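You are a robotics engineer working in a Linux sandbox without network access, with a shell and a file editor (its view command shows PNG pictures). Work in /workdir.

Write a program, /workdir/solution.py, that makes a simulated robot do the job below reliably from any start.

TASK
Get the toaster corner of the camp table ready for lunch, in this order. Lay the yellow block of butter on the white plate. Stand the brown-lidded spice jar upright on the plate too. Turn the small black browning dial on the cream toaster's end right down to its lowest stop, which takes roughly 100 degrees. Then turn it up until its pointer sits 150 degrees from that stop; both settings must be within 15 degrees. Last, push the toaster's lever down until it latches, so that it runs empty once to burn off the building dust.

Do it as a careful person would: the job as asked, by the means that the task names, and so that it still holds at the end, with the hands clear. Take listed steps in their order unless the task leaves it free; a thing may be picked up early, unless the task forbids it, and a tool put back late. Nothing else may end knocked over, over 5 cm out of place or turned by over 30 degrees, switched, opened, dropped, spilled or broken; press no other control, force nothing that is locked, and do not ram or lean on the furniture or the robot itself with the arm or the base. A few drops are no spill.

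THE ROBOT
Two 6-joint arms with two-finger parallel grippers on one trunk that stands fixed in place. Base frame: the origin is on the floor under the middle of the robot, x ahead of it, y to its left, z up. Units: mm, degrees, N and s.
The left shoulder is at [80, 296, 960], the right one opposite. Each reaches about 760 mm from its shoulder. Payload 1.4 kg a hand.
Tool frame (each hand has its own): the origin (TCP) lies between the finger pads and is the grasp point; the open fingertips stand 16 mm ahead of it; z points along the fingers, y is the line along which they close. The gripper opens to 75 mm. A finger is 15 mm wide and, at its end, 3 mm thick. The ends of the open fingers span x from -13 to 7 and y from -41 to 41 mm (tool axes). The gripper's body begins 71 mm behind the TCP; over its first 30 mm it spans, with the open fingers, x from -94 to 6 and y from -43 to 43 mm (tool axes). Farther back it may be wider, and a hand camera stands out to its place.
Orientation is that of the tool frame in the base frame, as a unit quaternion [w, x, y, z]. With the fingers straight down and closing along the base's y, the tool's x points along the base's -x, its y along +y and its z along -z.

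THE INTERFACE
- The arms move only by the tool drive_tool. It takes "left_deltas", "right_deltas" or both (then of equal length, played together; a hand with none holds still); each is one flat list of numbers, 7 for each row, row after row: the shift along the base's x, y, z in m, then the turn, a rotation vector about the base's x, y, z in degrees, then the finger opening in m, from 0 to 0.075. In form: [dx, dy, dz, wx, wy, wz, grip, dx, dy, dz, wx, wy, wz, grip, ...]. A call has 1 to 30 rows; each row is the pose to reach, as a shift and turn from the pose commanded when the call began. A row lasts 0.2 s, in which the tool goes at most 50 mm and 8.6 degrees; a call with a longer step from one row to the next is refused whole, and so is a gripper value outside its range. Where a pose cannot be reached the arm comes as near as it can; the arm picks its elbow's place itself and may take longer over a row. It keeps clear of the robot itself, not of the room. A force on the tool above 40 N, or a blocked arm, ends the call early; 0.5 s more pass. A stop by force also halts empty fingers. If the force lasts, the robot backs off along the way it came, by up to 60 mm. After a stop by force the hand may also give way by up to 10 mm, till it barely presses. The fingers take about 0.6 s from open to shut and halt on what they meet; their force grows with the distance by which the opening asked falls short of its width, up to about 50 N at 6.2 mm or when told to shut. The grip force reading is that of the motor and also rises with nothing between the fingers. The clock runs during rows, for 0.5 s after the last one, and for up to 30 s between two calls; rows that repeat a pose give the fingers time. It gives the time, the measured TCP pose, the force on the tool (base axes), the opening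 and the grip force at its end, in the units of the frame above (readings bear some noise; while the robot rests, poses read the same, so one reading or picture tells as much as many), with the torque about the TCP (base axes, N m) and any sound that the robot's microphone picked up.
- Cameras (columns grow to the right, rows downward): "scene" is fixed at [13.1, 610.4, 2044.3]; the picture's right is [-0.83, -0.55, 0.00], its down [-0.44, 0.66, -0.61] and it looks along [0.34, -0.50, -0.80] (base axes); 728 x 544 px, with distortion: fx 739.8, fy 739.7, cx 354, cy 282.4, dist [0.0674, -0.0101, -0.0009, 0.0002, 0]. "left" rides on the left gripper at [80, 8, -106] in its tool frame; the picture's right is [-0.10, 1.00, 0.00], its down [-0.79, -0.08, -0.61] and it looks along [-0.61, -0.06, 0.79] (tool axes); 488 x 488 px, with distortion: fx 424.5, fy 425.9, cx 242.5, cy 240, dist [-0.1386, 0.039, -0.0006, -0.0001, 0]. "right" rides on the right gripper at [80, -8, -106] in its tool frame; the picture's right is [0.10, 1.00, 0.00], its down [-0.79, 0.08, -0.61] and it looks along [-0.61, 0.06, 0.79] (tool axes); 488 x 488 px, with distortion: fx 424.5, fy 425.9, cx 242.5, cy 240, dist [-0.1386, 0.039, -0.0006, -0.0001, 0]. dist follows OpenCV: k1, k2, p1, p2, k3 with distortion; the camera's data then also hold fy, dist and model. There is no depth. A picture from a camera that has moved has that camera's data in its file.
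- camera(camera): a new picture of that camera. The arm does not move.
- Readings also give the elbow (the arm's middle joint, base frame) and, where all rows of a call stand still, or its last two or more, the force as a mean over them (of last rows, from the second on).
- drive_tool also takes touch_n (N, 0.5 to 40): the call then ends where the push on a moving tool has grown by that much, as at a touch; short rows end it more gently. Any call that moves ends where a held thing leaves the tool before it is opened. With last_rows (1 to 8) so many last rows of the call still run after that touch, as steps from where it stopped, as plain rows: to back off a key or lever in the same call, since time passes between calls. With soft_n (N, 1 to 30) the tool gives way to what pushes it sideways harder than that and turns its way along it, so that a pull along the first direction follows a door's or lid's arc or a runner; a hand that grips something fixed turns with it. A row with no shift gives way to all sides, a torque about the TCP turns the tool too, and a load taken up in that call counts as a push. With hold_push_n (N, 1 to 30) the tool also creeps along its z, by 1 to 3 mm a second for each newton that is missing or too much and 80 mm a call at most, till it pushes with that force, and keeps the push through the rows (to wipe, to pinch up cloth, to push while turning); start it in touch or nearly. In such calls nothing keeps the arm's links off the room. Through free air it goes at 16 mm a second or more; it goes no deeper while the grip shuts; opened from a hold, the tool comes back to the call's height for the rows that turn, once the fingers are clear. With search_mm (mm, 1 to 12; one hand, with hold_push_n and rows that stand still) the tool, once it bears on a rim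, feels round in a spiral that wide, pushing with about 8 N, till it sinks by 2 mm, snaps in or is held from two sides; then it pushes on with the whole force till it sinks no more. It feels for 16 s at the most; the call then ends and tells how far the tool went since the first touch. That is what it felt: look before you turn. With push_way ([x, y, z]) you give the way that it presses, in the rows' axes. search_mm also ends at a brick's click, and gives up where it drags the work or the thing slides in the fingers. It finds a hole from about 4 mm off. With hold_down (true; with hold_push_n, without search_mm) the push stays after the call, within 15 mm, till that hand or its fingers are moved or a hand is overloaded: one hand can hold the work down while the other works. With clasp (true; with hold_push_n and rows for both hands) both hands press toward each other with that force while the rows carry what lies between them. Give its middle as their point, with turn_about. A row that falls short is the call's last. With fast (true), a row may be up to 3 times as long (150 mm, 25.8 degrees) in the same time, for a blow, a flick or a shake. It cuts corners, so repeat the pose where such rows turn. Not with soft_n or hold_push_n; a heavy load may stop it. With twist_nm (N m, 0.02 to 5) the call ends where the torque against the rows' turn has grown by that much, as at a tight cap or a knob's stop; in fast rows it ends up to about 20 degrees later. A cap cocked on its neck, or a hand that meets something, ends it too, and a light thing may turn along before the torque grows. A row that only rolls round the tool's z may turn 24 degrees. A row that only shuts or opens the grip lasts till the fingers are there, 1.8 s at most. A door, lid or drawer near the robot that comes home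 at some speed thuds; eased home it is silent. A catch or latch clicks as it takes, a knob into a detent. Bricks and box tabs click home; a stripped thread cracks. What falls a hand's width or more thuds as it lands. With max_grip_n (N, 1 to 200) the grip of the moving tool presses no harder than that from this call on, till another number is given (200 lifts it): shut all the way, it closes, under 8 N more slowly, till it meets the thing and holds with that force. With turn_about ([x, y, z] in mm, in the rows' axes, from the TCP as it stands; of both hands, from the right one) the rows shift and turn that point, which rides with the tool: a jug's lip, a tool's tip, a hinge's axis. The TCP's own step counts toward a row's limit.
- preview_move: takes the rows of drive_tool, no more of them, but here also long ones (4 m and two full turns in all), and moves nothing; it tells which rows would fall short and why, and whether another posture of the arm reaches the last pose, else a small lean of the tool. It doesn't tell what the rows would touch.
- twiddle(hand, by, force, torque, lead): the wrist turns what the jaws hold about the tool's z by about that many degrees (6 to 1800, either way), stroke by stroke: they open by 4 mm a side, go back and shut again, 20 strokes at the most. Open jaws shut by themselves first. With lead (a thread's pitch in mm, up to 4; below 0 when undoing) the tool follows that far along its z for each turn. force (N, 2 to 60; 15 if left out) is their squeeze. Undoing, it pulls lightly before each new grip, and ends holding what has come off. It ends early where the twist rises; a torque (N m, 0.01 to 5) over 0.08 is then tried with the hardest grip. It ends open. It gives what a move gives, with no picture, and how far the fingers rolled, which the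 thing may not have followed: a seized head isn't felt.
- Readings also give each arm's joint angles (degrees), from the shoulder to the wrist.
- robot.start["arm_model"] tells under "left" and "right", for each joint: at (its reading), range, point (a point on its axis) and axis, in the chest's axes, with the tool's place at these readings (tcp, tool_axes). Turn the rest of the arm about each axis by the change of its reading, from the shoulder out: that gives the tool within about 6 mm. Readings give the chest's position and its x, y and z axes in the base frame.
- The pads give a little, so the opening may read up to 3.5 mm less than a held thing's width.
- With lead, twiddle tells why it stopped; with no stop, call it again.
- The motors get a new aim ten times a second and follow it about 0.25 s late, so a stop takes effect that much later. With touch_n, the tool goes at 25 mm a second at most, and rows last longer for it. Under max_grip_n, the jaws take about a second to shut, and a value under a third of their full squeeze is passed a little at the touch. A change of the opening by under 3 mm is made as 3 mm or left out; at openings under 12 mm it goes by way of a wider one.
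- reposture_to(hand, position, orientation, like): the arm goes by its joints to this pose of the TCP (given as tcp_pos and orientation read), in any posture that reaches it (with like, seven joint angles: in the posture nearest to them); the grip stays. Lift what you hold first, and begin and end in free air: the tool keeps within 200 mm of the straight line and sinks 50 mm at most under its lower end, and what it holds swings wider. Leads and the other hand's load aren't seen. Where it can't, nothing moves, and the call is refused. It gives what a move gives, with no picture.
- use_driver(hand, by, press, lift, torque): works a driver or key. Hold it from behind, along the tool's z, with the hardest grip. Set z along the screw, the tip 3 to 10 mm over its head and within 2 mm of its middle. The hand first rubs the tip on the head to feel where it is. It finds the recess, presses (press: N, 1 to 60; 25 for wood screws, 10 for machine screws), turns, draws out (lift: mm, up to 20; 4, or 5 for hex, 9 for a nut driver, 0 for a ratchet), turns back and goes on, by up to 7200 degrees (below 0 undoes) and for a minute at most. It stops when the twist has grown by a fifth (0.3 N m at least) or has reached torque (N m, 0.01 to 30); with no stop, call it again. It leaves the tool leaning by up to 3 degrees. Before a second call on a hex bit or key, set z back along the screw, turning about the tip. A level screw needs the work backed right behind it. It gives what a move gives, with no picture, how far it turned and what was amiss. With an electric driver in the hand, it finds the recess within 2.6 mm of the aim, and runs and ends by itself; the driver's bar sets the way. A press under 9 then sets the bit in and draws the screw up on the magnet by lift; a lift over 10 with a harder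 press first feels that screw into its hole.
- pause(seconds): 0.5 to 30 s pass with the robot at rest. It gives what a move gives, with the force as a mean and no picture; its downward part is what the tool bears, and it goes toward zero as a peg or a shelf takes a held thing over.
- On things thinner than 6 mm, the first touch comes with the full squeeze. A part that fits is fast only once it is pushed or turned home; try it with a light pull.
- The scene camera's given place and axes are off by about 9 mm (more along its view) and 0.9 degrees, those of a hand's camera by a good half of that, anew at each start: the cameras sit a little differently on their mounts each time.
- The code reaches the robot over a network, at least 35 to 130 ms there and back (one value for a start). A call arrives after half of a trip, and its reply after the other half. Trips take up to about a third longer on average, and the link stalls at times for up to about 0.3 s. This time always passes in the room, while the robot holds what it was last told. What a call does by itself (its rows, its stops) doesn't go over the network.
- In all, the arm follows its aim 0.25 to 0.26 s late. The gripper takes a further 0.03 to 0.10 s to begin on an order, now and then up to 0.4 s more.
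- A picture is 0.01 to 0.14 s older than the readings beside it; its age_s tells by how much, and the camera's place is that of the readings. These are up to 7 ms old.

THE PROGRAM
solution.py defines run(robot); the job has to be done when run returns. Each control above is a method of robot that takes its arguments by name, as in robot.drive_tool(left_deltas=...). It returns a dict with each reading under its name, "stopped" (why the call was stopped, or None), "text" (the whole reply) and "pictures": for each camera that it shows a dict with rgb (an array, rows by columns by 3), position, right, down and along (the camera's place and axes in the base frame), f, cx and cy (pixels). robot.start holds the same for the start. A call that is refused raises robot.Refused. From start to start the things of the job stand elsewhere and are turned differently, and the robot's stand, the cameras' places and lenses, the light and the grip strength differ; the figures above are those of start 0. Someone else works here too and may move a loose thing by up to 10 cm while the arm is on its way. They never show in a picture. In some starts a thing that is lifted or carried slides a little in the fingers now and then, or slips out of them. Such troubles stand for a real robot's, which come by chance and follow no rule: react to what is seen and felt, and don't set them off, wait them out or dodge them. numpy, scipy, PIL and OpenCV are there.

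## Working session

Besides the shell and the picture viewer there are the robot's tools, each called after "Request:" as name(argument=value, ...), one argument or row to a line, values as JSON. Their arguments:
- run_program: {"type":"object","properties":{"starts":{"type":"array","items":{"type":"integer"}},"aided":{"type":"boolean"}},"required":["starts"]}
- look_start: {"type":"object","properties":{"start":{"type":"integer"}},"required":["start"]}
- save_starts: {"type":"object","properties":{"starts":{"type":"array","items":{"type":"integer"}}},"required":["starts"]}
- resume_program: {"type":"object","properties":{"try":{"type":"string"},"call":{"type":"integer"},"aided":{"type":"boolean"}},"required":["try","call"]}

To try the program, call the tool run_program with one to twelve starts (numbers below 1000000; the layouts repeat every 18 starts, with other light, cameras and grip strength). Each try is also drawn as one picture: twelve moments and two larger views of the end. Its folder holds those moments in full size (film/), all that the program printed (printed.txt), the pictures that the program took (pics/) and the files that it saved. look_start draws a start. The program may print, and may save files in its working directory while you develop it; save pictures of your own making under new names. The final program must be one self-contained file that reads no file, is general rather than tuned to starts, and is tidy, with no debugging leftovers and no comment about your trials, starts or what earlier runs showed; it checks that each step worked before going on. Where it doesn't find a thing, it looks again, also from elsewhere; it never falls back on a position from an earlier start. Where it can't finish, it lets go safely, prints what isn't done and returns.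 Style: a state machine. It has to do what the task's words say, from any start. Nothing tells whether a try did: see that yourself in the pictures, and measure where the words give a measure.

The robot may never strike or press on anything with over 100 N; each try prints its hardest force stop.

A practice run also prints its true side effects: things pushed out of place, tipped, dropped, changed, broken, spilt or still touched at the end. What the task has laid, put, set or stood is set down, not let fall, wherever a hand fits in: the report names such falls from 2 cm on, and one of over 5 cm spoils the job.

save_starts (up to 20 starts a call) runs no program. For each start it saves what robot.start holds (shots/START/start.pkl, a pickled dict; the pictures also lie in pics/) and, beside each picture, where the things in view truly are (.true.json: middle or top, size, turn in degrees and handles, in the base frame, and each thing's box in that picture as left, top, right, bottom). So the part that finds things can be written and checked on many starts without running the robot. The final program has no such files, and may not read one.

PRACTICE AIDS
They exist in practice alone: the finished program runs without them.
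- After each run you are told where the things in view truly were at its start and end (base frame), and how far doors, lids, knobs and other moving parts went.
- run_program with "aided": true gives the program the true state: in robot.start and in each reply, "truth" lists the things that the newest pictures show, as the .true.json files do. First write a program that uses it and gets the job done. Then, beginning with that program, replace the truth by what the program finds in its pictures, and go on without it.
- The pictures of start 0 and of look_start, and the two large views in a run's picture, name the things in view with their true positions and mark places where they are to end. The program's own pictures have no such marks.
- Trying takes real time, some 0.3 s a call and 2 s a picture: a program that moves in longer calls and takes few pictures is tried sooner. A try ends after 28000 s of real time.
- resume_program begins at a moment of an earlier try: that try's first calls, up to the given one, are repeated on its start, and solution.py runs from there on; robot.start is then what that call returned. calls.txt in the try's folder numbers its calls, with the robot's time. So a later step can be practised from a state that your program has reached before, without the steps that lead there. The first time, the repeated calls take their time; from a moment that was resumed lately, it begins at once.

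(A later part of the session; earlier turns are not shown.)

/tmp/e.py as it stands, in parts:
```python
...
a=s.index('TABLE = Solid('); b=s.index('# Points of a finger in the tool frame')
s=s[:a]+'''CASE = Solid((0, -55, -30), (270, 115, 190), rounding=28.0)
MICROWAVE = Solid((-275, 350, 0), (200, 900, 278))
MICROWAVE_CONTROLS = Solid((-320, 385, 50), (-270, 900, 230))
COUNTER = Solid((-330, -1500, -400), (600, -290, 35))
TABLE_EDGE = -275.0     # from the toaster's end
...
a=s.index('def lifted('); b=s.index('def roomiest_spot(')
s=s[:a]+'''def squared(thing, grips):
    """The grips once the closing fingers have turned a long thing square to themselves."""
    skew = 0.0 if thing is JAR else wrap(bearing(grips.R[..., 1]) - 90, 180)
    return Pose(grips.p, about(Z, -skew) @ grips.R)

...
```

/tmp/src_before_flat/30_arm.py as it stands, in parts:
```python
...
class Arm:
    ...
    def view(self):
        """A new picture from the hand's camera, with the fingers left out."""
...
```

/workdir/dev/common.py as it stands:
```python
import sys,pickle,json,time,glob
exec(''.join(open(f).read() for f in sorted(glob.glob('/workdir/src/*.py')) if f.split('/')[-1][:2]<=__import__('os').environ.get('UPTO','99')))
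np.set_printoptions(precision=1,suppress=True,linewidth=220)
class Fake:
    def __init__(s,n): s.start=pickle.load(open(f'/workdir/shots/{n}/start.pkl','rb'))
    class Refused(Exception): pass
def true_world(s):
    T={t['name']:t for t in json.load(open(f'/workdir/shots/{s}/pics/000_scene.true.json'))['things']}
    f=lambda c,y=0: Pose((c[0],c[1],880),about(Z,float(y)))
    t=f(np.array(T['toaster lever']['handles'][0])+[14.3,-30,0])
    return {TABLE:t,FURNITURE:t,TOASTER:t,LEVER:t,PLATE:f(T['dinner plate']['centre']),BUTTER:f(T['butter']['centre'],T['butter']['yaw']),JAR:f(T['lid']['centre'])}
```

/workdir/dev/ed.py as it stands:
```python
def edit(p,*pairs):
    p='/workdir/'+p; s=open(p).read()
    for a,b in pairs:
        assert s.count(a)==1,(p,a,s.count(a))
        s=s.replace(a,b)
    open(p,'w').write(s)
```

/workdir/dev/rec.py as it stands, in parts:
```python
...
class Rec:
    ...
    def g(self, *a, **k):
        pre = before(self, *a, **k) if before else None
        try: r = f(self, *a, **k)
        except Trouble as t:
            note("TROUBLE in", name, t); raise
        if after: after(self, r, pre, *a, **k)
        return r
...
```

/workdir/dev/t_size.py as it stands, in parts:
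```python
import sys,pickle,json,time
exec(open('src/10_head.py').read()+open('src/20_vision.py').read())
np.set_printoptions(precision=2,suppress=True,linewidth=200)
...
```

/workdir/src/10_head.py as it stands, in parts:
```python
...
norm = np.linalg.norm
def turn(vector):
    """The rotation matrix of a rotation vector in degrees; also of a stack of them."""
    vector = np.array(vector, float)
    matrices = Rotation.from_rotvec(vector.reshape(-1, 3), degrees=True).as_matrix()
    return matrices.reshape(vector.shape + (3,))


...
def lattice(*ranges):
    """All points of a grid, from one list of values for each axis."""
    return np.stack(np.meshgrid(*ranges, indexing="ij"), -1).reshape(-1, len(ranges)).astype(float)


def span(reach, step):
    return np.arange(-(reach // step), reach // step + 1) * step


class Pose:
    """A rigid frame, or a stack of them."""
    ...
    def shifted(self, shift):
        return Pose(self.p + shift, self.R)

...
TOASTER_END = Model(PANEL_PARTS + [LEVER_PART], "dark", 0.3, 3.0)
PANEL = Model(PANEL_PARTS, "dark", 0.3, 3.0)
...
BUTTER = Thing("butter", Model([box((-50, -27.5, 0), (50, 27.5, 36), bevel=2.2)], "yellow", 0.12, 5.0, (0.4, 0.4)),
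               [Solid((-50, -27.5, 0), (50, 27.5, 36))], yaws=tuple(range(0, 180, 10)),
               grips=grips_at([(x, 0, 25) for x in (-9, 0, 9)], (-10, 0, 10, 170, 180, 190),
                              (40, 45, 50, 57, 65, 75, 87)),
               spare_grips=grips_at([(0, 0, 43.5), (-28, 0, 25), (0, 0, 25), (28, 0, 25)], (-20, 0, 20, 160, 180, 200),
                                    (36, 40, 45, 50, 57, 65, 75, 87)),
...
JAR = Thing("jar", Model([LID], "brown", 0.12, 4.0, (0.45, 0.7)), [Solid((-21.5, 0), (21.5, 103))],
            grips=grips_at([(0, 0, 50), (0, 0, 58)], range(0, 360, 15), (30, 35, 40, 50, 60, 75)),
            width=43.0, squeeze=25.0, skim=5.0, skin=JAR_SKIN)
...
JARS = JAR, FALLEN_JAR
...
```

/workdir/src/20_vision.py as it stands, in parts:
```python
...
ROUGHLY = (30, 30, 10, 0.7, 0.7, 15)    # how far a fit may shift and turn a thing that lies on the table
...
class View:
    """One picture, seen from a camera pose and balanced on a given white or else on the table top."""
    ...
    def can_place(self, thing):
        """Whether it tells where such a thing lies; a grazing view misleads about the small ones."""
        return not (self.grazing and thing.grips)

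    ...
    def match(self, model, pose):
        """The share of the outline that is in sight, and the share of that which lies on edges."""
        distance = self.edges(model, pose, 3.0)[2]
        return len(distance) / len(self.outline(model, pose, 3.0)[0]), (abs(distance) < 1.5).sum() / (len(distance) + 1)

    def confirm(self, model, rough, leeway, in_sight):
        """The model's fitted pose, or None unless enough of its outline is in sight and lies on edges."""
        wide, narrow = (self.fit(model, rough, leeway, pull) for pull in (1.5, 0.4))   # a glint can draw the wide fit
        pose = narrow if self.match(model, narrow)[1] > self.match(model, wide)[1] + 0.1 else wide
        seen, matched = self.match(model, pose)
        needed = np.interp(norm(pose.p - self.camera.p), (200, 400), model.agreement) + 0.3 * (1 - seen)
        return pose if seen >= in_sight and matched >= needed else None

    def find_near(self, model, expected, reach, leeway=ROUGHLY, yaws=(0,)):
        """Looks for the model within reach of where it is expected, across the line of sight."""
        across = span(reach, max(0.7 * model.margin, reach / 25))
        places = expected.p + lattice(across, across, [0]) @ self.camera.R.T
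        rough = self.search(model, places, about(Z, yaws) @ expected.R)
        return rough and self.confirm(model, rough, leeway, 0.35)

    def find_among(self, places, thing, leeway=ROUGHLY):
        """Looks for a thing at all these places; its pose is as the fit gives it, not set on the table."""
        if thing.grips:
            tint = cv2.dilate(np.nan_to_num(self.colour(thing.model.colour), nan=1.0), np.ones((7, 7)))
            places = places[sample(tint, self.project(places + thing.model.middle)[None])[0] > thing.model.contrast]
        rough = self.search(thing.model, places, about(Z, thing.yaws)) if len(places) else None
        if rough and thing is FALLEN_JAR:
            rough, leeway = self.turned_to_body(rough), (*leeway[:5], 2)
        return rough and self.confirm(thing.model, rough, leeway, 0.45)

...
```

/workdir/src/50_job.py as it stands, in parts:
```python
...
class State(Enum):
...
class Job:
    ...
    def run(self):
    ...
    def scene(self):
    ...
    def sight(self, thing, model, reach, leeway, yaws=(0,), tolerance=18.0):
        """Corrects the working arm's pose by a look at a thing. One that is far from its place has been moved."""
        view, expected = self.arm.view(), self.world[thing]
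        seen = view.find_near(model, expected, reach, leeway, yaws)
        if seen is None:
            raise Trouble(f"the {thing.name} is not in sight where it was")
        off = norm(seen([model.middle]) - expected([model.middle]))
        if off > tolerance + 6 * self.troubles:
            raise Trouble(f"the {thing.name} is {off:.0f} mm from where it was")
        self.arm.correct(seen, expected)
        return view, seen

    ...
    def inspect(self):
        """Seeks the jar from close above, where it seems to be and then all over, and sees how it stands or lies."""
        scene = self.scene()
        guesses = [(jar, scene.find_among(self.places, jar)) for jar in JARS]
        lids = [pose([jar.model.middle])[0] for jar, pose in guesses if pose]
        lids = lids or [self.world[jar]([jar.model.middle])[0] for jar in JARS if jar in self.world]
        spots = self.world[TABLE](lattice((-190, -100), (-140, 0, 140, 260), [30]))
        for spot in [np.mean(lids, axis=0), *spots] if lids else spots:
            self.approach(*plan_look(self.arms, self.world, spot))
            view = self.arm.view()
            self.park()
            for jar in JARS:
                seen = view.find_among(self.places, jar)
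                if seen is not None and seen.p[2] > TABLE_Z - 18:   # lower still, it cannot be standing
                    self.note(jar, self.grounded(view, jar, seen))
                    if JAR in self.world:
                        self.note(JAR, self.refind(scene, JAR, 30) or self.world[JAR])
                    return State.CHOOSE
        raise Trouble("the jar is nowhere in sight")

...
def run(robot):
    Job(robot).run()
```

```bash
cd /workdir; grep -E "==|TROUBLE|locate|correct" runs/034_start33/notes.txt | cut -c1-150 | sed -n 1,175p
```

```text
[0] == PARK
[3] == ORIENT
[4]   locate dark 3 None
[4]   locate bright 1 (array([561.8, 180.4, 890.4]), -0.0, [1.0, 0.92])
[5]   locate dark 3 None
[5]   locate bright 1 (array([561.8, 190. , 878.1]), -4.4, [1.0, 0.92])
[8]   locate bright 1 (array([532. , 187.3, 911.3]), -4.4, [0.63, 0.71])
[8]   locate bright 1 (array([572.5, 202.2, 874.3]), -4.5, [0.61, 0.75])
[8]   locate dark 3 None
[11]   locate bright 1 (array([509.8, 130. , 870.6]), -4.4, [0.94, 0.96])
[11]   locate bright 1 (array([561.5, 181.3, 880. ]), -4.5, [0.94, 0.96])
[11]   locate dark 3 (array([710. , -27. , 880.1]), -1.1, [1.0, 0.84])
[14]   locate dark 4 (array([695.6, -50.7, 904.8]), 3.0, [1.0, 0.66])
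[14]   correct right by [22.5 56.8  2.8 -3.6  4.4 -4.3] error [22.5 56.8  2.8 -3.6  4.4 -4.3]
[19]   locate dark 4 (array([687. , -24.7, 877.8]), -1.8, [1.0, 0.92])
[19]   correct left by [17.2 -3.6 -6.2 -0.5 -1.3  0.6] error [39.6 53.2 -6.2 -0.5 -1.3  0.6]
[25]   locate bright 1 (array([548. , 173.1, 887.4]), -4.4, [0.64, 0.99])
[25]   locate bright 1 (array([561.5, 181.2, 880. ]), -4.4, [0.64, 0.99])
[25]   locate brown 1 (array([566.4, -61. , 880.6]), 3.4, [1.0, 0.97])
[25] == SURVEY
[26]   locate dark 3 None
[26]   locate bright 1 (array([561.2, 164.2, 883.7]), -4.0, [1.0, 0.92])
[29]   locate bright 1 (array([548. , 172.8, 887.1]), -4.0, [0.62, 0.99])
[29]   locate bright 1 (array([561.6, 180.6, 880. ]), -4.0, [0.62, 0.99])
[29]   locate dark 3 (array([701.9, -39.5, 879.5]), -3.2, [1.0, 0.87])
[29]   locate yellow 1 (array([444.6, -37.1, 874.1]), 96.0, [0.98, 0.98])
[33]   locate bright 1 (array([547.3, 173.1, 887.7]), -4.0, [0.65, 0.99])
[33]   locate bright 1 (array([561.6, 180.6, 880. ]), -4.0, [0.65, 0.99])
[33]   locate brown 1 (array([569.1, -60.2, 879.6]), 3.1, [1.0, 0.97])
[33] == CHOOSE
[33] == PICK butter left 21 goal [571.3 207.  886. ]
[36]   locate yellow 1 (array([441.5, -52.4, 871.8]), 98.7, [1.0, 0.98])
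[36]   correct left by [-0.4  8.6 10.   1.6  1.1 -2.8] error [39.2 61.8  3.8  1.1 -0.3 -2.1]
[39]   locate yellow 1 (array([439.1, -41.4, 882.9]), 96.0, [1.0, 0.98])
[39]   correct left by [-2.4  0.2 -3.  -0.5  0.1  0. ] error [36.8 62.1  0.8  0.5 -0.2 -2.1]
[45]   locate bright 1 (array([564.9, 184.2, 878.8]), -2.7, [0.73, 0.92])
[46] == CARRY
[48]   locate bright 1 (array([566.6, 180.8, 879.4]), -4.0, [0.67, 0.91])
[52]   locate bright 1 (array([561.9, 183.3, 878.1]), -6.9, [0.48, 0.96])
[53] == SET_DOWN
[61] == PARK
[63] == SURVEY
[64]   locate dark 3 None
[64]   locate bright 1 (array([561. , 160.1, 884.3]), 3.7, [1.0, 0.92])
[67]   locate bright 1 (array([547.9, 172.5, 886.1]), 3.7, [0.64, 0.99])
[67]   locate bright 1 (array([561.6, 179.4, 880. ]), 3.7, [0.64, 0.99])
[67]   locate dark 3 (array([705.3, -39.7, 879. ]), -2.5, [1.0, 0.87])
[67]   locate yellow 1 None
[70]   locate bright 1 (array([543.2, 181.4, 871.6]), 3.7, [0.94, 0.99])
[70]   locate bright 1 (array([561.4, 179.6, 880.1]), 3.7, [0.94, 0.99])
[70]   locate yellow 1 (array([590. , 191.2, 882.2]), 159.1, [1.0, 0.99])
[74]   locate bright 1 (array([549.2, 172.1, 886.4]), 3.7, [0.65, 0.99])
[74]   locate bright 1 (array([561.5, 179.4, 880. ]), 3.7, [0.65, 0.99])
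[74]   locate brown 1 (array([569.3, -61.4, 879.8]), 2.7, [1.0, 0.97])
[74] == CHOOSE
[74] == PICK jar right 25 goal [549.6 135.5 886. ]
[77]   locate brown 1 (array([552.5, -53.2, 897.9]), 2.7, [1.0, 0.96])
[77] TROUBLE in pick the jar is 26 mm from where it was
[77] == RECOVER
[79] == PARK
[81] == SURVEY
[82]   locate dark 3 None
[82]   locate bright 1 (array([561.2, 159.2, 884.5]), 0.2, [1.0, 0.92])
[85]   locate bright 1 (array([547.9, 173.5, 887.5]), 0.2, [0.64, 0.99])
[85]   locate bright 1 (array([561.8, 179.3, 880. ]), 0.2, [0.64, 0.99])
[85]   locate dark 3 (array([706.3, -39.5, 879. ]), -2.4, [1.0, 0.89])
[85]   locate yellow 1 None
[88]   locate bright 1 (array([542.9, 181.7, 871.2]), 0.2, [0.94, 0.98])
[88]   locate bright 1 (array([561.8, 179.3, 880. ]), 0.2, [0.94, 0.98])
[88]   locate yellow 1 (array([589.2, 191.5, 882.7]), 159.1, [1.0, 0.99])
[92]   locate bright 1 (array([547.8, 172.7, 887.1]), 0.2, [0.63, 0.99])
[92]   locate bright 1 (array([561.8, 179.3, 880. ]), 0.2, [0.63, 0.99])
[92]   locate brown 1 (array([571.1, -61.1, 879.2]), 2.8, [1.0, 0.97])
[92] == CHOOSE
[92] == PICK jar right 25 goal [549.9 135.3 886. ]
[95]   locate brown 1 (array([552.1, -53.4, 898.2]), 2.8, [1.0, 0.98])
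[95] TROUBLE in pick the jar is 27 mm from where it was
[95] == RECOVER
[97] == PARK
[99] == SURVEY
[100]   locate dark 3 None
[100]   locate bright 1 (array([560.7, 161.6, 884.1]), -3.0, [1.0, 0.92])
[103]   locate bright 1 (array([548.1, 173.1, 888. ]), -3.0, [0.64, 0.99])
[103]   locate bright 1 (array([561.1, 179.8, 880.1]), -3.0, [0.64, 0.99])
[103]   locate dark 3 (array([702.9, -39.9, 879.3]), -2.8, [1.0, 0.9])
[103]   locate yellow 1 None
[106]   locate bright 1 (array([543.1, 181.3, 871. ]), -2.9, [0.94, 0.96])
[106]   locate bright 1 (array([561.2, 179.9, 880. ]), -2.9, [0.94, 0.96])
[106]   locate yellow 1 (array([589. , 191.9, 882.5]), 159.0, [1.0, 0.99])
[106] == INSPECT
[107]   locate brown 1 (array([579.6, -75.3, 880.9]), 0.5, [1.0, 0.94])
[107]   locate brown 1 (array([593.9, 273. , 877.9]), 88.0, [1.0, 0.76])
[110] == PARK
[112]   locate brown 1 None
[112]   locate brown 1 None
[115] == PARK
[117]   locate brown 1 None
[117]   locate brown 1 (array([684.1,   6.3, 880.6]), 116.3, [0.47, 0.82])
[117] == CHOOSE
[117] TROUBLE in choose neither arm can take the fallen jar where it belongs
[117] == RECOVER
[119] == PARK
[119] == SURVEY
[120]   locate dark 3 None
[120]   locate bright 1 (array([561.1, 161.2, 884.1]), 5.8, [1.0, 0.92])
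[123]   locate bright 1 (array([547.9, 173.2, 887.1]), 5.8, [0.64, 0.99])
[123]   locate bright 1 (array([561.6, 179.5, 880. ]), 5.8, [0.64, 0.99])
[123]   locate dark 3 (array([705. , -39.6, 879.2]), -2.8, [1.0, 0.86])
[123]   locate yellow 1 None
[126]   locate bright 1 (array([543.3, 182.4, 871.6]), 5.8, [0.94, 0.98])
[126]   locate bright 1 (array([561.6, 179.7, 880. ]), 5.8, [0.94, 0.98])
[126]   locate yellow 1 (array([589.1, 191.8, 882.7]), 159.2, [1.0, 0.99])
[126] == INSPECT
[127]   locate brown 1 (array([580. , -76.2, 881. ]), 0.5, [1.0, 0.94])
[127]   locate brown 1 (array([594.4, 275.3, 879.5]), 85.9, [1.0, 0.94])
[130] == PARK
[132]   locate brown 1 None
[132]   locate brown 1 None
[135] == PARK
[137]   locate brown 1 None
[137]   locate brown 1 None
[140] == PARK
[142]   locate brown 1 (array([549.3, -50.1, 892.5]), 2.3, [0.76, 0.96])
[142] == CHOOSE
[142] == PICK jar right 25 goal [549.7 135.6 886. ]
[145]   locate brown 1 (array([552.6, -51.3, 899.3]), 2.3, [1.0, 0.98])
[145]   correct right by [ 15.9   2.7 -19.3   0.2   0.2   0. ] error [ 38.4  59.5 -16.5  -3.3   4.6  -4.3]
[148]   locate brown 1 (array([571.2, -43.9, 881.3]), 2.3, [1.0, 0.92])
[148]   correct right by [-3.1 -4.8 -1.4  0.4 -0.1  0. ] error [ 35.2  54.7 -17.9  -3.    4.5  -4.3]
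[154]   locate bright 1 None
[155] == CARRY
[157]   locate bright 1 (array([566.8, 179.3, 879.5]), 5.7, [0.39, 0.95])
[161]   locate bright 1 (array([566.1, 181.5, 879. ]), 5.3, [0.51, 0.96])
[162] == SET_DOWN
[168] == PARK
[170] == SURVEY
[171]   locate dark 3 None
[171]   locate bright 1 (array([560.4, 156.6, 884.8]), 6.5, [1.0, 0.94])
[174]   locate bright 1 (array([560.3, 172.8, 869.7]), 6.5, [0.64, 0.97])
[174]   locate bright 1 (array([561.1, 177.9, 880. ]), 6.5, [0.64, 0.97])
[174]   locate dark 3 (array([703.9, -41.3, 879.4]), -2.9, [1.0, 0.86])
[174]   locate yellow 1 None
[177]   locate bright 1 (array([543. , 181.7, 871.6]), 6.5, [0.94, 0.93])
[177]   locate bright 1 (array([561.1, 177.9, 880. ]), 6.5, [0.94, 0.93])
[177]   locate yellow 1 (array([588.4, 190.1, 882.9]), 159.4, [1.0, 0.99])
[177] == INSPECT
[178]   locate brown 1 (array([566.8, 137.6, 880.9]), -0.5, [1.0, 0.94])
[181] == PARK
[183]   locate brown 1 (array([551.3, 132.5, 889.7]), 2.4, [1.0, 0.97])
[183] == CHOOSE
[183] == REACH_DIAL
[187]   locate dark 3 (array([696.9, -28.2, 881. ]), -3.5, [1.0, 0.91])
[187]   correct right by [  3.1 -17.9  -2.7   2.3   0.4   0.7] error [ 38.3  36.8 -20.6  -0.6   4.9  -3.6]
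[188] == DIAL_DOWN
[189]   locate dark 3 (array([697.9, -39.7, 880.7]), -3.0, [0.99, 0.95])
[189]   correct right by [ 1.3 -2.9 -0.6 -0.4 -0.   0. ] error [ 39.6  34.  -21.2  -1.    4.9  -3.5]
[191]   locate dark 3 (array([694.6, -46. , 880.4]), -4.0, [0.85, 0.98])
[191]   correct right by [ 4.6  2.7 -0.4  0.1 -0.1  1.1] error [ 44.2  36.7 -21.6  -1.    4.8  -2.4]
[196]   locate dark 3 (array([705.7, -38.5, 881.3]), -2.4, [0.47, 0.96])
[196]   correct right by [-6.6 -3.7 -1.3 -0.7 -0.1 -0.6] error [ 37.6  32.9 -22.9  -1.6   4.7  -3. ]
[198]   locate dark 3 (array([692.4, -47.2, 878.9]), -3.6, [0.84, 0.95])
[198]   correct right by [6.8 3.6 1.1 0.7 0.  0.7] error [ 44.4  36.5 -21.8  -1.    4.7  -2.2]
[204]   locate dark 3 (array([705.1, -38. , 881. ]), -2.5, [0.56, 0.98])
[204]   correct right by [-6.  -4.2 -0.9 -0.7 -0.1 -0.5] error [ 38.4  32.3 -22.7  -1.6   4.6  -2.7]
[206]   locate dark 3 (array([693.4, -47.5, 878.9]), -3.6, [0.85, 0.98])
[206]   correct right by [5.9 4.  1.2 0.5 0.2 0.7] error [ 44.4  36.3 -21.5  -1.1   4.9  -2. ]
[211]   locate dark 3 (array([706.1, -38.8, 881.6]), -2.1, [0.47, 0.97])
[211]   correct right by [-7.  -3.5 -1.6 -0.5 -0.1 -0.8] error [ 37.4  32.8 -23.2  -1.6   4.8  -2.7]
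[213]   locate dark 3 (array([694.6, -46.7, 878.8]), -3.3, [0.89, 0.98])
[213]   correct right by [4.6 3.4 1.2 0.4 0.1 0.4] error [ 42.   36.2 -22.   -1.2   4.8  -2.3]
[218]   locate dark 3 (array([701.2, -39.4, 881.1]), -2.7, [0.96, 0.98])
[218]   correct right by [-1.9 -3.2 -1.  -0.2  0.1 -0.2] error [ 40.1  33.  -23.   -1.4   5.   -2.5]
[218] == DIAL_UP
[219]   locate dark 3 (array([699.4, -42.9, 880. ]), -2.8, [0.96, 0.98])
[219]   correct right by [-0.1  0.   0.   0.   0.  -0.1] error [ 40.   33.  -23.   -1.4   5.   -2.6]
```

View /workdir/runs/034_start33/film.png

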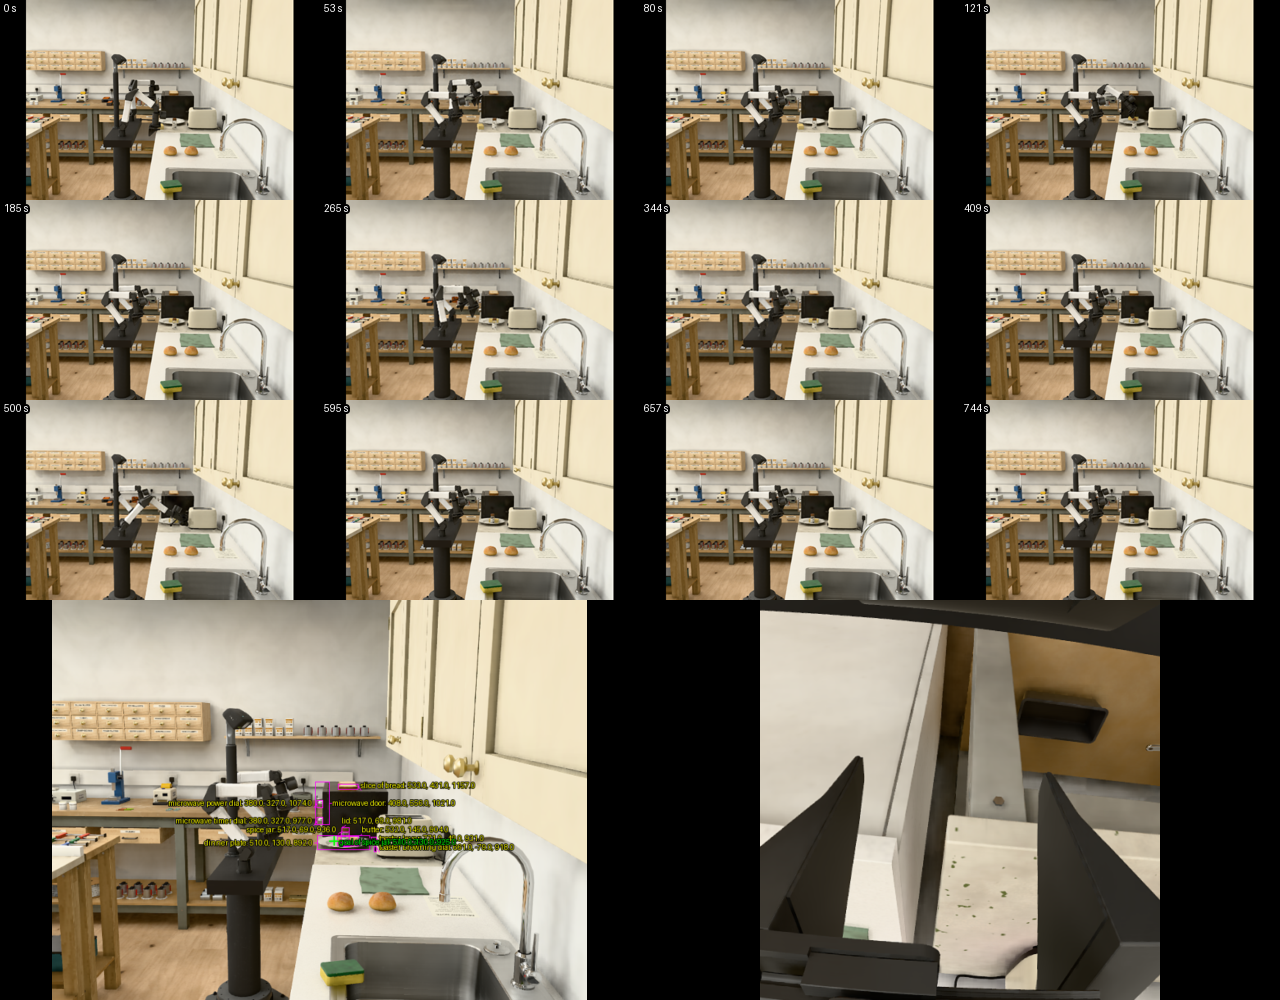

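```bash
cd /workdir && for d in runs/02[35]_* runs/03*; do echo -n "$(basename $d) "; grep -E "locate dark 4" $d/notes.txt | sed -E 's/.*\[([0-9.]+), ([0-9.]+)\]\)$/\2/; s/.*None/None/' | tr '\n' ' '; grep -m2 "correct" $d/notes.txt | sed -E 's/.*by (\[[^]]*\]).*/\1/' | tr '\n' ' '; echo; done; grep -E "TROUBLE" -B4 runs/034_start33/notes.txt | tail -12 | cut -c1-200; COLS=3 python3 dev/overlay.py runs/034_start33 /tmp/o.png 14 117 $(grep -E "TROUBLE in reach_lever" runs/034_start33/notes.txt | sed -E 's/\[([0-9]+)\].*/\1/')
```

```text
023_start18 0.95 0.94 0.95 [ 9.  -4.7 -9.2 -1.6  0.2  0.7] [-1.5 -0.8 -3.3  0.8 -3.6 -0.4] 
023_start19 0.94 0.93 [12.   3.7  0.6 -2.5 -5.   4.3] [ -8.9 -11.9  -2.9  -1.8  -1.8   1.7] 
023_start20 0.94 0.94 0.88 [  7.7   4.7 -13.2  -1.2  -0.1   1.8] [-4.7  3.7 -5.8 -1.5 -1.8  2.8] 
023_start21 0.94 0.93 0.95 [-4.5  8.6 -3.4 -0.3 -2.9 -0.2] [  1.6   0.1 -10.1   1.   -1.7   2. ] 
023_start22 0.91 0.93 0.94 [-4.4 18.3  2.8  0.5 -5.3  1.8] [ 0.  -8.6 -9.6  2.5 -2.4  0.6] 
023_start23 0.94 0.93 0.95 [ -7.5 -31.   -6.1  -1.4  -1.   -0.5] [-2.7 -4.2  0.5 -0.6 -4.1  2.5] 
025_start19 0.94 0.93 0.91 [12.2  4.6  1.  -2.6 -5.   4.2] [ -9.6 -13.6  -3.6  -1.8  -1.8   1.8] 
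025_start24 0.94 0.93 0.89 0.91 [ 7.7 -5.2 -6.7 -0.5 -1.2 -2.6] [ 0.4 -1.5 -6.  -0.8 -0.8 -0.3] 
025_start25 0.95 0.95 0.91 0.91 [-9.8 -4.2  0.2  0.7 -3.5 -0.2] [ -6.8  -2.5 -12.6   1.6  -1.1   0.9] 
025_start26 0.94 0.94 0.91 [  3.5  -9.6 -14.1  -0.7   1.5  -2.8] [ -1.8  10.2 -12.9   0.9  -0.4   1.1] 
025_start27 None None None None None None 
025_start28 0.95 0.92 0.91 [ 2.7 12.6 -8.8 -1.6 -0.9  0.4] [-3.2 -0.8  0.4 -2.3 -3.4  3.8] 
025_start29 0.95 0.94 0.9 [ -1.9 -21.6 -10.6  -1.4  -0.6   0.4] [ -9.3  12.4 -15.7   0.8   1.7   3. ] 
030_start118 0.94 0.93 0.87 [13.2 -1.5 -9.  -1.3 -1.1 -0.1] [-2.5 -1.9  1.2 -2.4 -3.3  3.2] 
030_start136 0.94 0.93 0.89 [  5.6 -19.   -7.4  -1.3  -0.9  -0.3] [-4.  -2.8  0.6 -2.2 -3.1  3.3] 
030_start149 0.93 0.94 0.97 [14.  24.3 -6.7 -1.5 -0.8  0.3] [-6.5 -5.5 -0.1 -0.8 -3.4  2.7] 
030_start27 0.93 0.94 0.96 [ 18.4 -20.9  -2.8   2.1  -0.3  -0.2] [ -8.6 -10.5  -0.8   0.4  -3.6   2. ] 
031_start30 0.94 0.94 0.92 [16.9 -2.8 -5.7 -1.4 -2.5  1. ] [-3.6 -9.2 -7.4  3.9 -3.1 -1.5] 
031_start31 0.84 0.94 0.92 0.93 [11.  -5.1 -1.4 -1.2 -2.9  0.5] [-6.1 -4.1 -5.6  0.  -2.8  2.2] 
031_start32 0.94 0.93 0.97 [-10.6   1.1  -7.7   1.2  -0.4  -2. ] [-0.1  3.4 -4.1 -0.4 -1.9  1.9] 
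031_start33 0.67 0.93 [22.8 56.6  1.9 -3.4  4.3 -4.4] [16.4 -2.9 -7.3 -0.6 -1.5  0.5] 
031_start34 0.95 0.93 0.94 [-8.6 -4.4 -5.3 -1.6 -1.   0.8] [ -7.  -13.8   0.7   0.   -4.5  -0.9] 
031_start35 0.94 0.93 0.92 [-7.8  3.1 -4.3 -1.6 -2.3  2.2] [ -0.8  -3.1 -10.8   0.3  -0.7   0.1] 
031_start36 0.94 0.95 0.96 [12.  -0.  -9.2 -1.8 -0.2  1. ] [-6.7 -0.3 -4.6  1.  -3.4 -0.1] 
031_start37 0.94 0.94 0.92 0.95 [-7.7 14.2  1.9 -2.2 -5.2  3.5] [ -5.2 -13.8  -3.6  -2.   -2.1   1. ] 
031_start38 0.95 0.94 0.92 [  9.9   4.9 -11.8  -1.5  -0.1   1.5] [-3.2  3.9 -6.2 -1.9 -1.8  1.9] 
031_start39 0.94 0.96 0.92 [10.3  6.5 -5.1  0.1 -3.7 -0.3] [  3.1   3.6 -12.9   0.6  -2.1   1.6] 
031_start40 0.92 0.94 0.9 [ 4.5  7.1  1.7  0.8 -5.5  2.5] [ 1.2 -6.3 -9.   2.4 -2.5  1.4] 
031_start41 0.94 0.93 0.97 [-0.7 -6.5 -6.8 -1.4 -1.  -0. ] [-3.6 -4.5 -0.2 -0.3 -3.5  3. ] 
034_start33 0.66 0.92 None 0.95 [22.5 56.8  2.8 -3.6  4.4 -4.3] [17.2 -3.6 -6.2 -0.5 -1.3  0.6] 
034_start36 0.93 0.94 0.96 [11.5  0.2 -9.5 -1.8 -0.2  1. ] [-6.2 -1.5 -3.9  1.1 -3.3  0. ] 
034_start40 0.92 0.94 0.89 [ 5.9  7.9  3.   0.5 -5.3  2.5] [-0.2 -7.8 -8.7  2.3 -2.4  1.4] 
034_start72 0.93 0.8 0.87 [-14.1   8.7  -8.4  -1.9   0.2  -2.1] [ 8.3 -8.5 14.3  2.2 -0.5 -1.8] 
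--
[117]  r t286 n32 at [ 195. -243.  992.] off [-4.2 -0.2  1.6  0.   0.  -0.1] dq [ -8.6 -55.5  54.7   4.4   5.4   9.3] strain [-0.   0.6 -0.1 -0.4 -0.2 -0.2] F [ 1. -2.  2.] gap 75.0 0.1
[117]   locate brown 1 None
[117]   locate brown 1 (array([684.1,   6.3, 880.6]), 116.3, [0.47, 0.82])
[117] == CHOOSE
[117] TROUBLE in choose neither arm can take the fallen jar where it belongs
--
[279] == CHOOSE
[279] == REACH_LEVER
[282]  r t640 n63 at [649.   8. 992.] off [-2.5  8.6 -5.   0.6  0.4  0.2] dq [ 31.3  85.1 -78.3 -41.3  22.5  18.5] strain [ 0.1  0.1 -0.2 -0.   0.4  0. ] F [-6. -5. -2.] gap 74.7 0.0
[283]   locate dark 4 None
[283] TROUBLE in reach_lever the toaster is not in sight where it wasTraceback (most recent call last):
  File "/workdir/dev/overlay.py", line 5, in <module>
    e=L[i-1]; pic=list(e['reply']['pictures'].values())[0]; S=2 if pic['rgb'].shape[1]<600 else 2
                  ~~~~~~~~~~~~~~~~~~~~~~~~~~~~~~~~~~~~~^^^
IndexError: list index out of range
```

View /tmp/o.png

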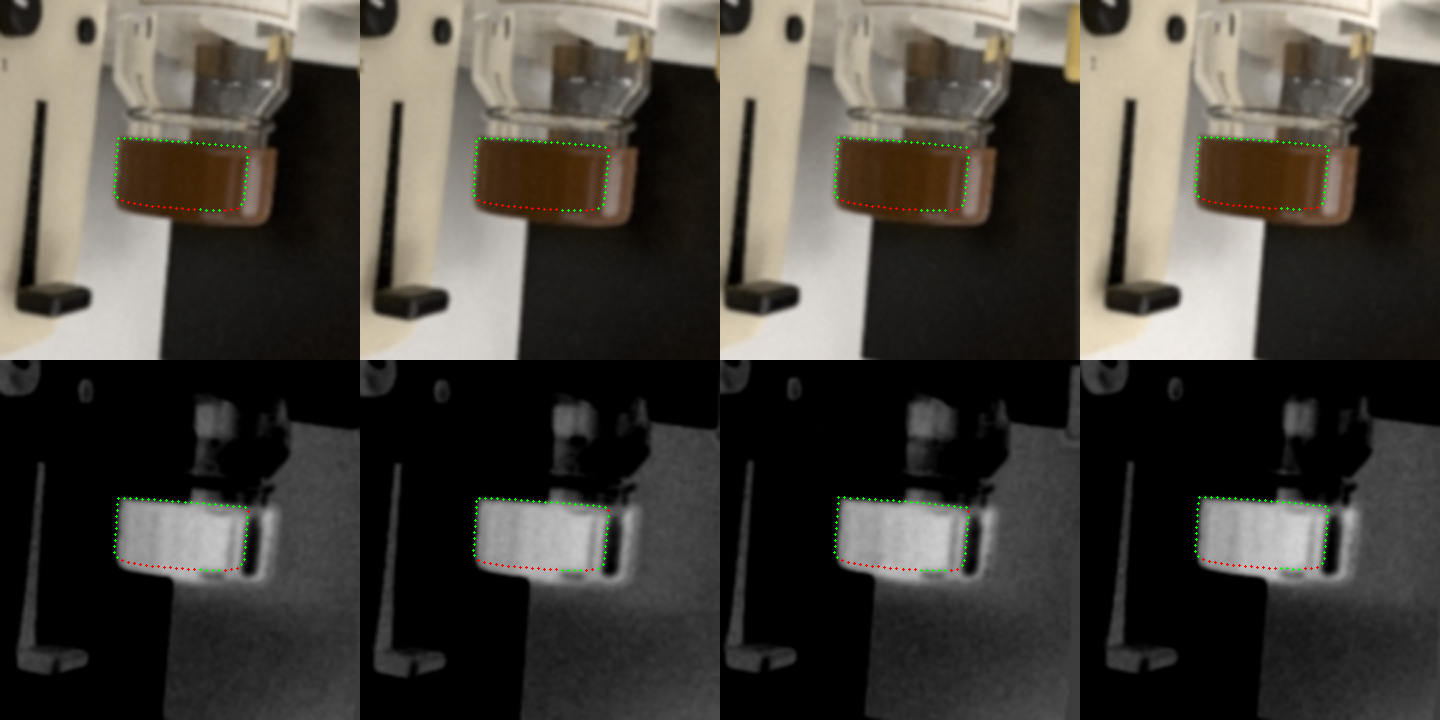

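```bash
cd /workdir && python3 - <<'EOF'
import pickle
L=pickle.load(open('runs/034_start33/log.pkl','rb'))
print([(i+1,e['kw']['camera']) for i,e in enumerate(L) if e['call']=='camera' and 105<i<120])
EOF
COLS=2 python3 dev/overlay.py runs/034_start33 /tmp/o.png 14 283 116 2>&1 | tail -1
```

```text
[(107, 'scene'), (110, 'right'), (115, 'right'), (120, 'scene')]
IndexError: list index out of range
```

```bash
cd /workdir && python3 - <<'EOF'
import pickle
L=pickle.load(open('runs/034_start33/log.pkl','rb'))
L[114]['fits']=L[116]['fits']; L[114]['white']=L[116]['white']
import os; os.makedirs('/tmp/r33',exist_ok=True); pickle.dump(L,open('/tmp/r33/log.pkl','wb'))
EOF
COLS=3 python3 dev/overlay.py /tmp/r33 /tmp/o.png 14 283 115
```

```text
(no output)
```

View /tmp/o.png

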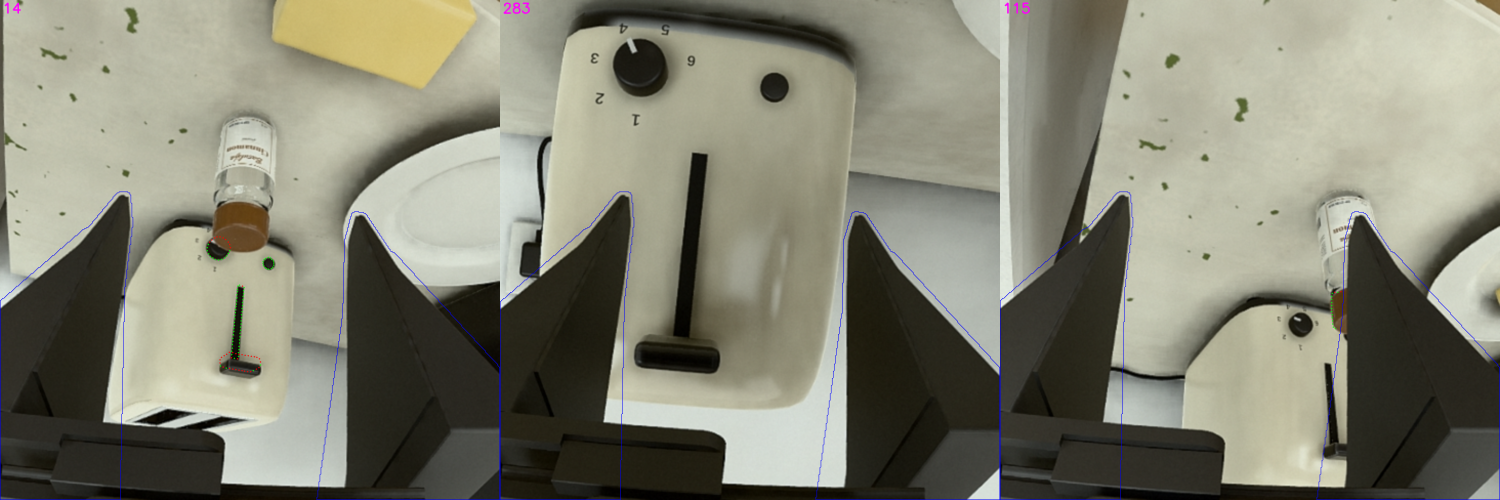

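```bash
cd /workdir && python3 - <<'EOF'
exec(open('dev/ed.py').read())
edit('src/20_vision.py',
('''    def find_near(self, model, expected, reach, leeway=ROUGHLY, yaws=(0,)):
        """Looks for the model within reach of where it is expected, across the line of sight."""
        across = span(reach, max(0.7 * model.margin, reach / 25))
        places = expected.p + lattice(across, across, [0]) @ self.camera.R.T
''','''    def find_near(self, model, expected, reach, leeway=ROUGHLY, yaws=(0,), depth=0.0):
        """Looks for the model near where it is expected: within reach across the view, and depth along it."""
        across = span(reach, max(0.7 * model.margin, reach / 25))
        places = expected.p + lattice(across, across, span(depth, 15)) @ self.camera.R.T
'''))
EOF
cat > dev/t_depth.py <<'EOF'
exec(open('/workdir/dev/common.py').read())
from collections import Counter
rng=np.random.default_rng(0); C=Counter(); T=Counter()
for f in sorted(glob.glob('runs/03[014]_start*/log.pkl')):
    L=pickle.load(open(f,'rb')); seenk=Counter()
    for i,e in enumerate(L):
        if e['call']!='camera' or e['kw']['camera']=='scene': continue
        for parts,col,con,pose,cam,hid in e.get('fits',[]):
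            if pose is None or len(e['fits'])>1: continue
            k=(col,len(parts)); r=norm(pose[0]-cam[0]); seenk[k]+=1
            if k==('dark',4): m,reach,lee,yaws=(TOASTER_END,70,(40,40,20,3,3,3),(0,)) if seenk[k]<3 else (TOASTER_END,35,(20,20,12,2,2,2),(0,))
            elif k==('dark',3) and seenk[k]==1 and r<300: m,reach,lee,yaws=PANEL,35,(20,20,12,2,2,2),(0,)
            elif k==('brown',1) and seenk[k]==1: m,reach,lee,yaws=JAR.model,45,(20,20,12,.3,.3,.1),(0,)
            elif k==('yellow',1) and seenk[k]==1: m,reach,lee,yaws=BUTTER.model,45,(20,20,12,2,2,6),(-8,0,8)
            else: continue
            pic=e['reply']['pictures'][e['kw']['camera']]; v=View(pic,Pose(*cam),e['white']); v.hidden=hid; P=Pose(*pose)
            if v.match(m,P)[1]<0.85: continue
            for _ in range(3):
                d=np.r_[rng.uniform(-.4,.4,2)*reach,rng.uniform(-1,1)*(45 if reach==70 else 25)]@v.camera.R.T
                E=Pose(P.p+d,turn(rng.normal(0,1.5,3) if col=='dark' else [0,0,0])@P.R)
                for depth in (0,reach/2):
                    t=time.time(); a=v.find_near(m,E,reach,lee,yaws,depth); T[k,reach,depth]+=time.time()-t
                    C[k,reach,depth,'none' if a is None else 'ok' if norm(a([m.middle])-P([m.middle]))<6 else 'BAD']+=1
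for k in sorted(C): print(k,C[k],round(T[k[:3]],1))
EOF
python3 dev/t_depth.py
```

```text
(('brown', 1), 45, 0, 'ok') 54 1.3
(('brown', 1), 45, 22.5, 'ok') 54 1.7
(('dark', 3), 35, 0, 'ok') 57 2.1
(('dark', 3), 35, 17.5, 'ok') 57 3.2
(('dark', 4), 35, 0, 'none') 6 2.8
(('dark', 4), 35, 0, 'ok') 57 2.8
(('dark', 4), 35, 17.5, 'ok') 63 4.6
(('dark', 4), 70, 0, 'BAD') 14 5.4
(('dark', 4), 70, 0, 'none') 4 5.4
(('dark', 4), 70, 0, 'ok') 90 5.4
(('dark', 4), 70, 35.0, 'ok') 108 17.0
(('yellow', 1), 45, 0, 'ok') 51 2.0
(('yellow', 1), 45, 22.5, 'ok') 51 3.7
```

```bash
cd /workdir && python3 - <<'EOF'
exec(open('dev/ed.py').read())
edit('src/20_vision.py',
('''        return rough and self.confirm(thing.model, rough, leeway, 0.45)''','''        return rough and self.confirm(thing.model, rough, leeway, 0.7 if thing in JARS else 0.45)'''))
edit('src/50_job.py',
('''        seen = view.find_near(model, expected, reach, leeway, yaws)
''','''        seen = view.find_near(model, expected, reach, leeway, yaws, depth=reach / 2)
'''),
('''for jar in JARS]
        lids = [pose''','''for jar in JARS if scene.can_place(jar)]
        lids = [pose'''))
EOF
cat > dev/x_land.py <<'EOF'

def experiment(job):
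    carry, change, n = job.carry, job.sees_change, [0]
    def wrong():
        if job.transfer.thing is JAR and not n[0]:
            n[0] = 1; b, g = job.world[BUTTER], job.transfer.goal
            job.world[BUTTER] = b.shifted((g.p - b.p) * 1.15); job.transfer.goal = Pose(b.p * [1, 1, 0] + g.p * Z, g.R)
            job.world[BUTTER] = b.shifted((b.p - g.p) * [1, 1, 0] * 1.15)
        return carry()
    job.carry = wrong
    job.sees_change = lambda: False if n[0] == 1 and not job.troubles else change()
    job.reach_dial = lambda: State.END
    job.run()
EOF
dev/build.sh dev/rec.py dev/x_land.py; grep -E "==" runs/034_start40/notes.txt | head -14
```

```text
[0] == PARK
[2] == ORIENT
[15] == SURVEY
[17] == CHOOSE
[17] == PICK butter left 21 goal [526.5 214.5 886. ]
[30] == CARRY
[37] == SET_DOWN
[45] == PARK
[46] == SURVEY
[48] == CHOOSE
[48] == PICK jar right 25 goal [505.7 147.  886. ]
[61] == CARRY
[68] == SET_DOWN
[75] == PARK
```

Request:
resume_program(
  try="034_start40",
  call=46,
)

```text
start 40: the program ran to its end; ended at 419 s after 140 calls; force stops 0; side effects: spice jar tipped; picture: runs/035_start40/film.png
truly, at the start (base frame, mm): butter middle [439.0, -37.0, 898.0], turned -13.0 degrees; dinner plate middle [512.0, 184.0, 892.0], turned 93.0 degrees; spice jar middle [543.0, -68.0, 930.0], turned -31.0 degrees; toaster browning dial middle [662.0, 20.0, 918.0], turned to 100.0 degrees (shut 0.0, open 250.0); toaster lever middle [771.0, 50.0, 1006.0], slid to -0.0 (shut 0.0, open 76.0); microwave power dial middle [380.0, 426.0, 1074.0], turned to 180.0 degrees (shut 0.0, open 180.0); lid middle [543.0, -68.0, 974.0], turned -31.0 degrees; microwave door middle [408.0, 656.0, 1021.0], turned to 0.0 degrees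 (shut 0.0, open 100.0); toaster cancel button middle [665.0, 80.0, 918.0], slid to -0.0 (shut 0.0, open 2.0); green hand towel middle [689.0, -472.0, 913.0], its own corners [[818.0, -299.0, 913.0], [576.0, -296.0, 913.0], [567.0, -637.0, 913.0], [810.0, -640.0, 913.0]], 100% lying open
truly, at the end (base frame, mm): butter middle [515.0, 213.0, 904.0], turned -12.0 degrees; dinner plate middle [512.0, 184.0, 892.0], turned 93.0 degrees; spice jar middle [522.0, 145.0, 908.0], turned -74.0 degrees; toaster browning dial middle [662.0, 20.0, 918.0], turned to 100.0 degrees (shut 0.0, open 250.0); toaster lever middle [771.0, 50.0, 1006.0], slid to -0.0 (shut 0.0, open 76.0); microwave timer dial middle [380.0, 426.0, 977.0], turned to 0.0 degrees (shut 0.0, open 300.0); microwave power dial middle [380.0, 426.0, 1074.0], turned to 180.0 degrees (shut 0.0, open 180.0); microwave door middle [408.0, 656.0, 1021.0], turned to 0.0 degrees (shut 0.0, open 100.0); lid middle [565.0, 158.0, 908.0], turned -74.0 degrees
truly, parts that move: toaster browning dial turns from 0 (shut) to 250 (open) degrees: 100 at the start, 100 to 100 on the way, 100 at the end; toaster lever slides from 0 (shut) to 76 (open) mm: -0 at the start, -0 to -0 on the way, -0 at the end; microwave power dial turns from 0 (shut) to 180 (open) degrees: 180 at the start, 180 to 180 on the way, 180 at the end; microwave door turns from 0 (shut) to 100 (open) degrees: 0 at the start, 0 to 0 on the way, 0 at the end; toaster cancel button slides from 0 (shut) to 2 (open) mm: -0 at the start, -0 to -0 on the way, -0 at the end; microwave timer dial turns from 0 (shut) to 300 (open) degrees: 0 at the start, 0 to 0 on the way, 0 at the end
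done: butter laid on the plate
SET_DOWN: the jar has come down on something
the jar is set down again: there is no way on
SET_DOWN: the jar has come down on something
CHOOSE: neither arm can take the fallen jar where it belongs
CHOOSE: neither arm can take the fallen jar where it belongs
CHOOSE: neither arm can take the fallen jar where it belongs
CHOOSE: neither arm can take the fallen jar where it belongs
CHOOSE: neither arm can take the fallen jar where it belongs
not done: spice jar stood on the plate; dial turned down to its stop; dial turned up by 150 degrees; lever latched
```

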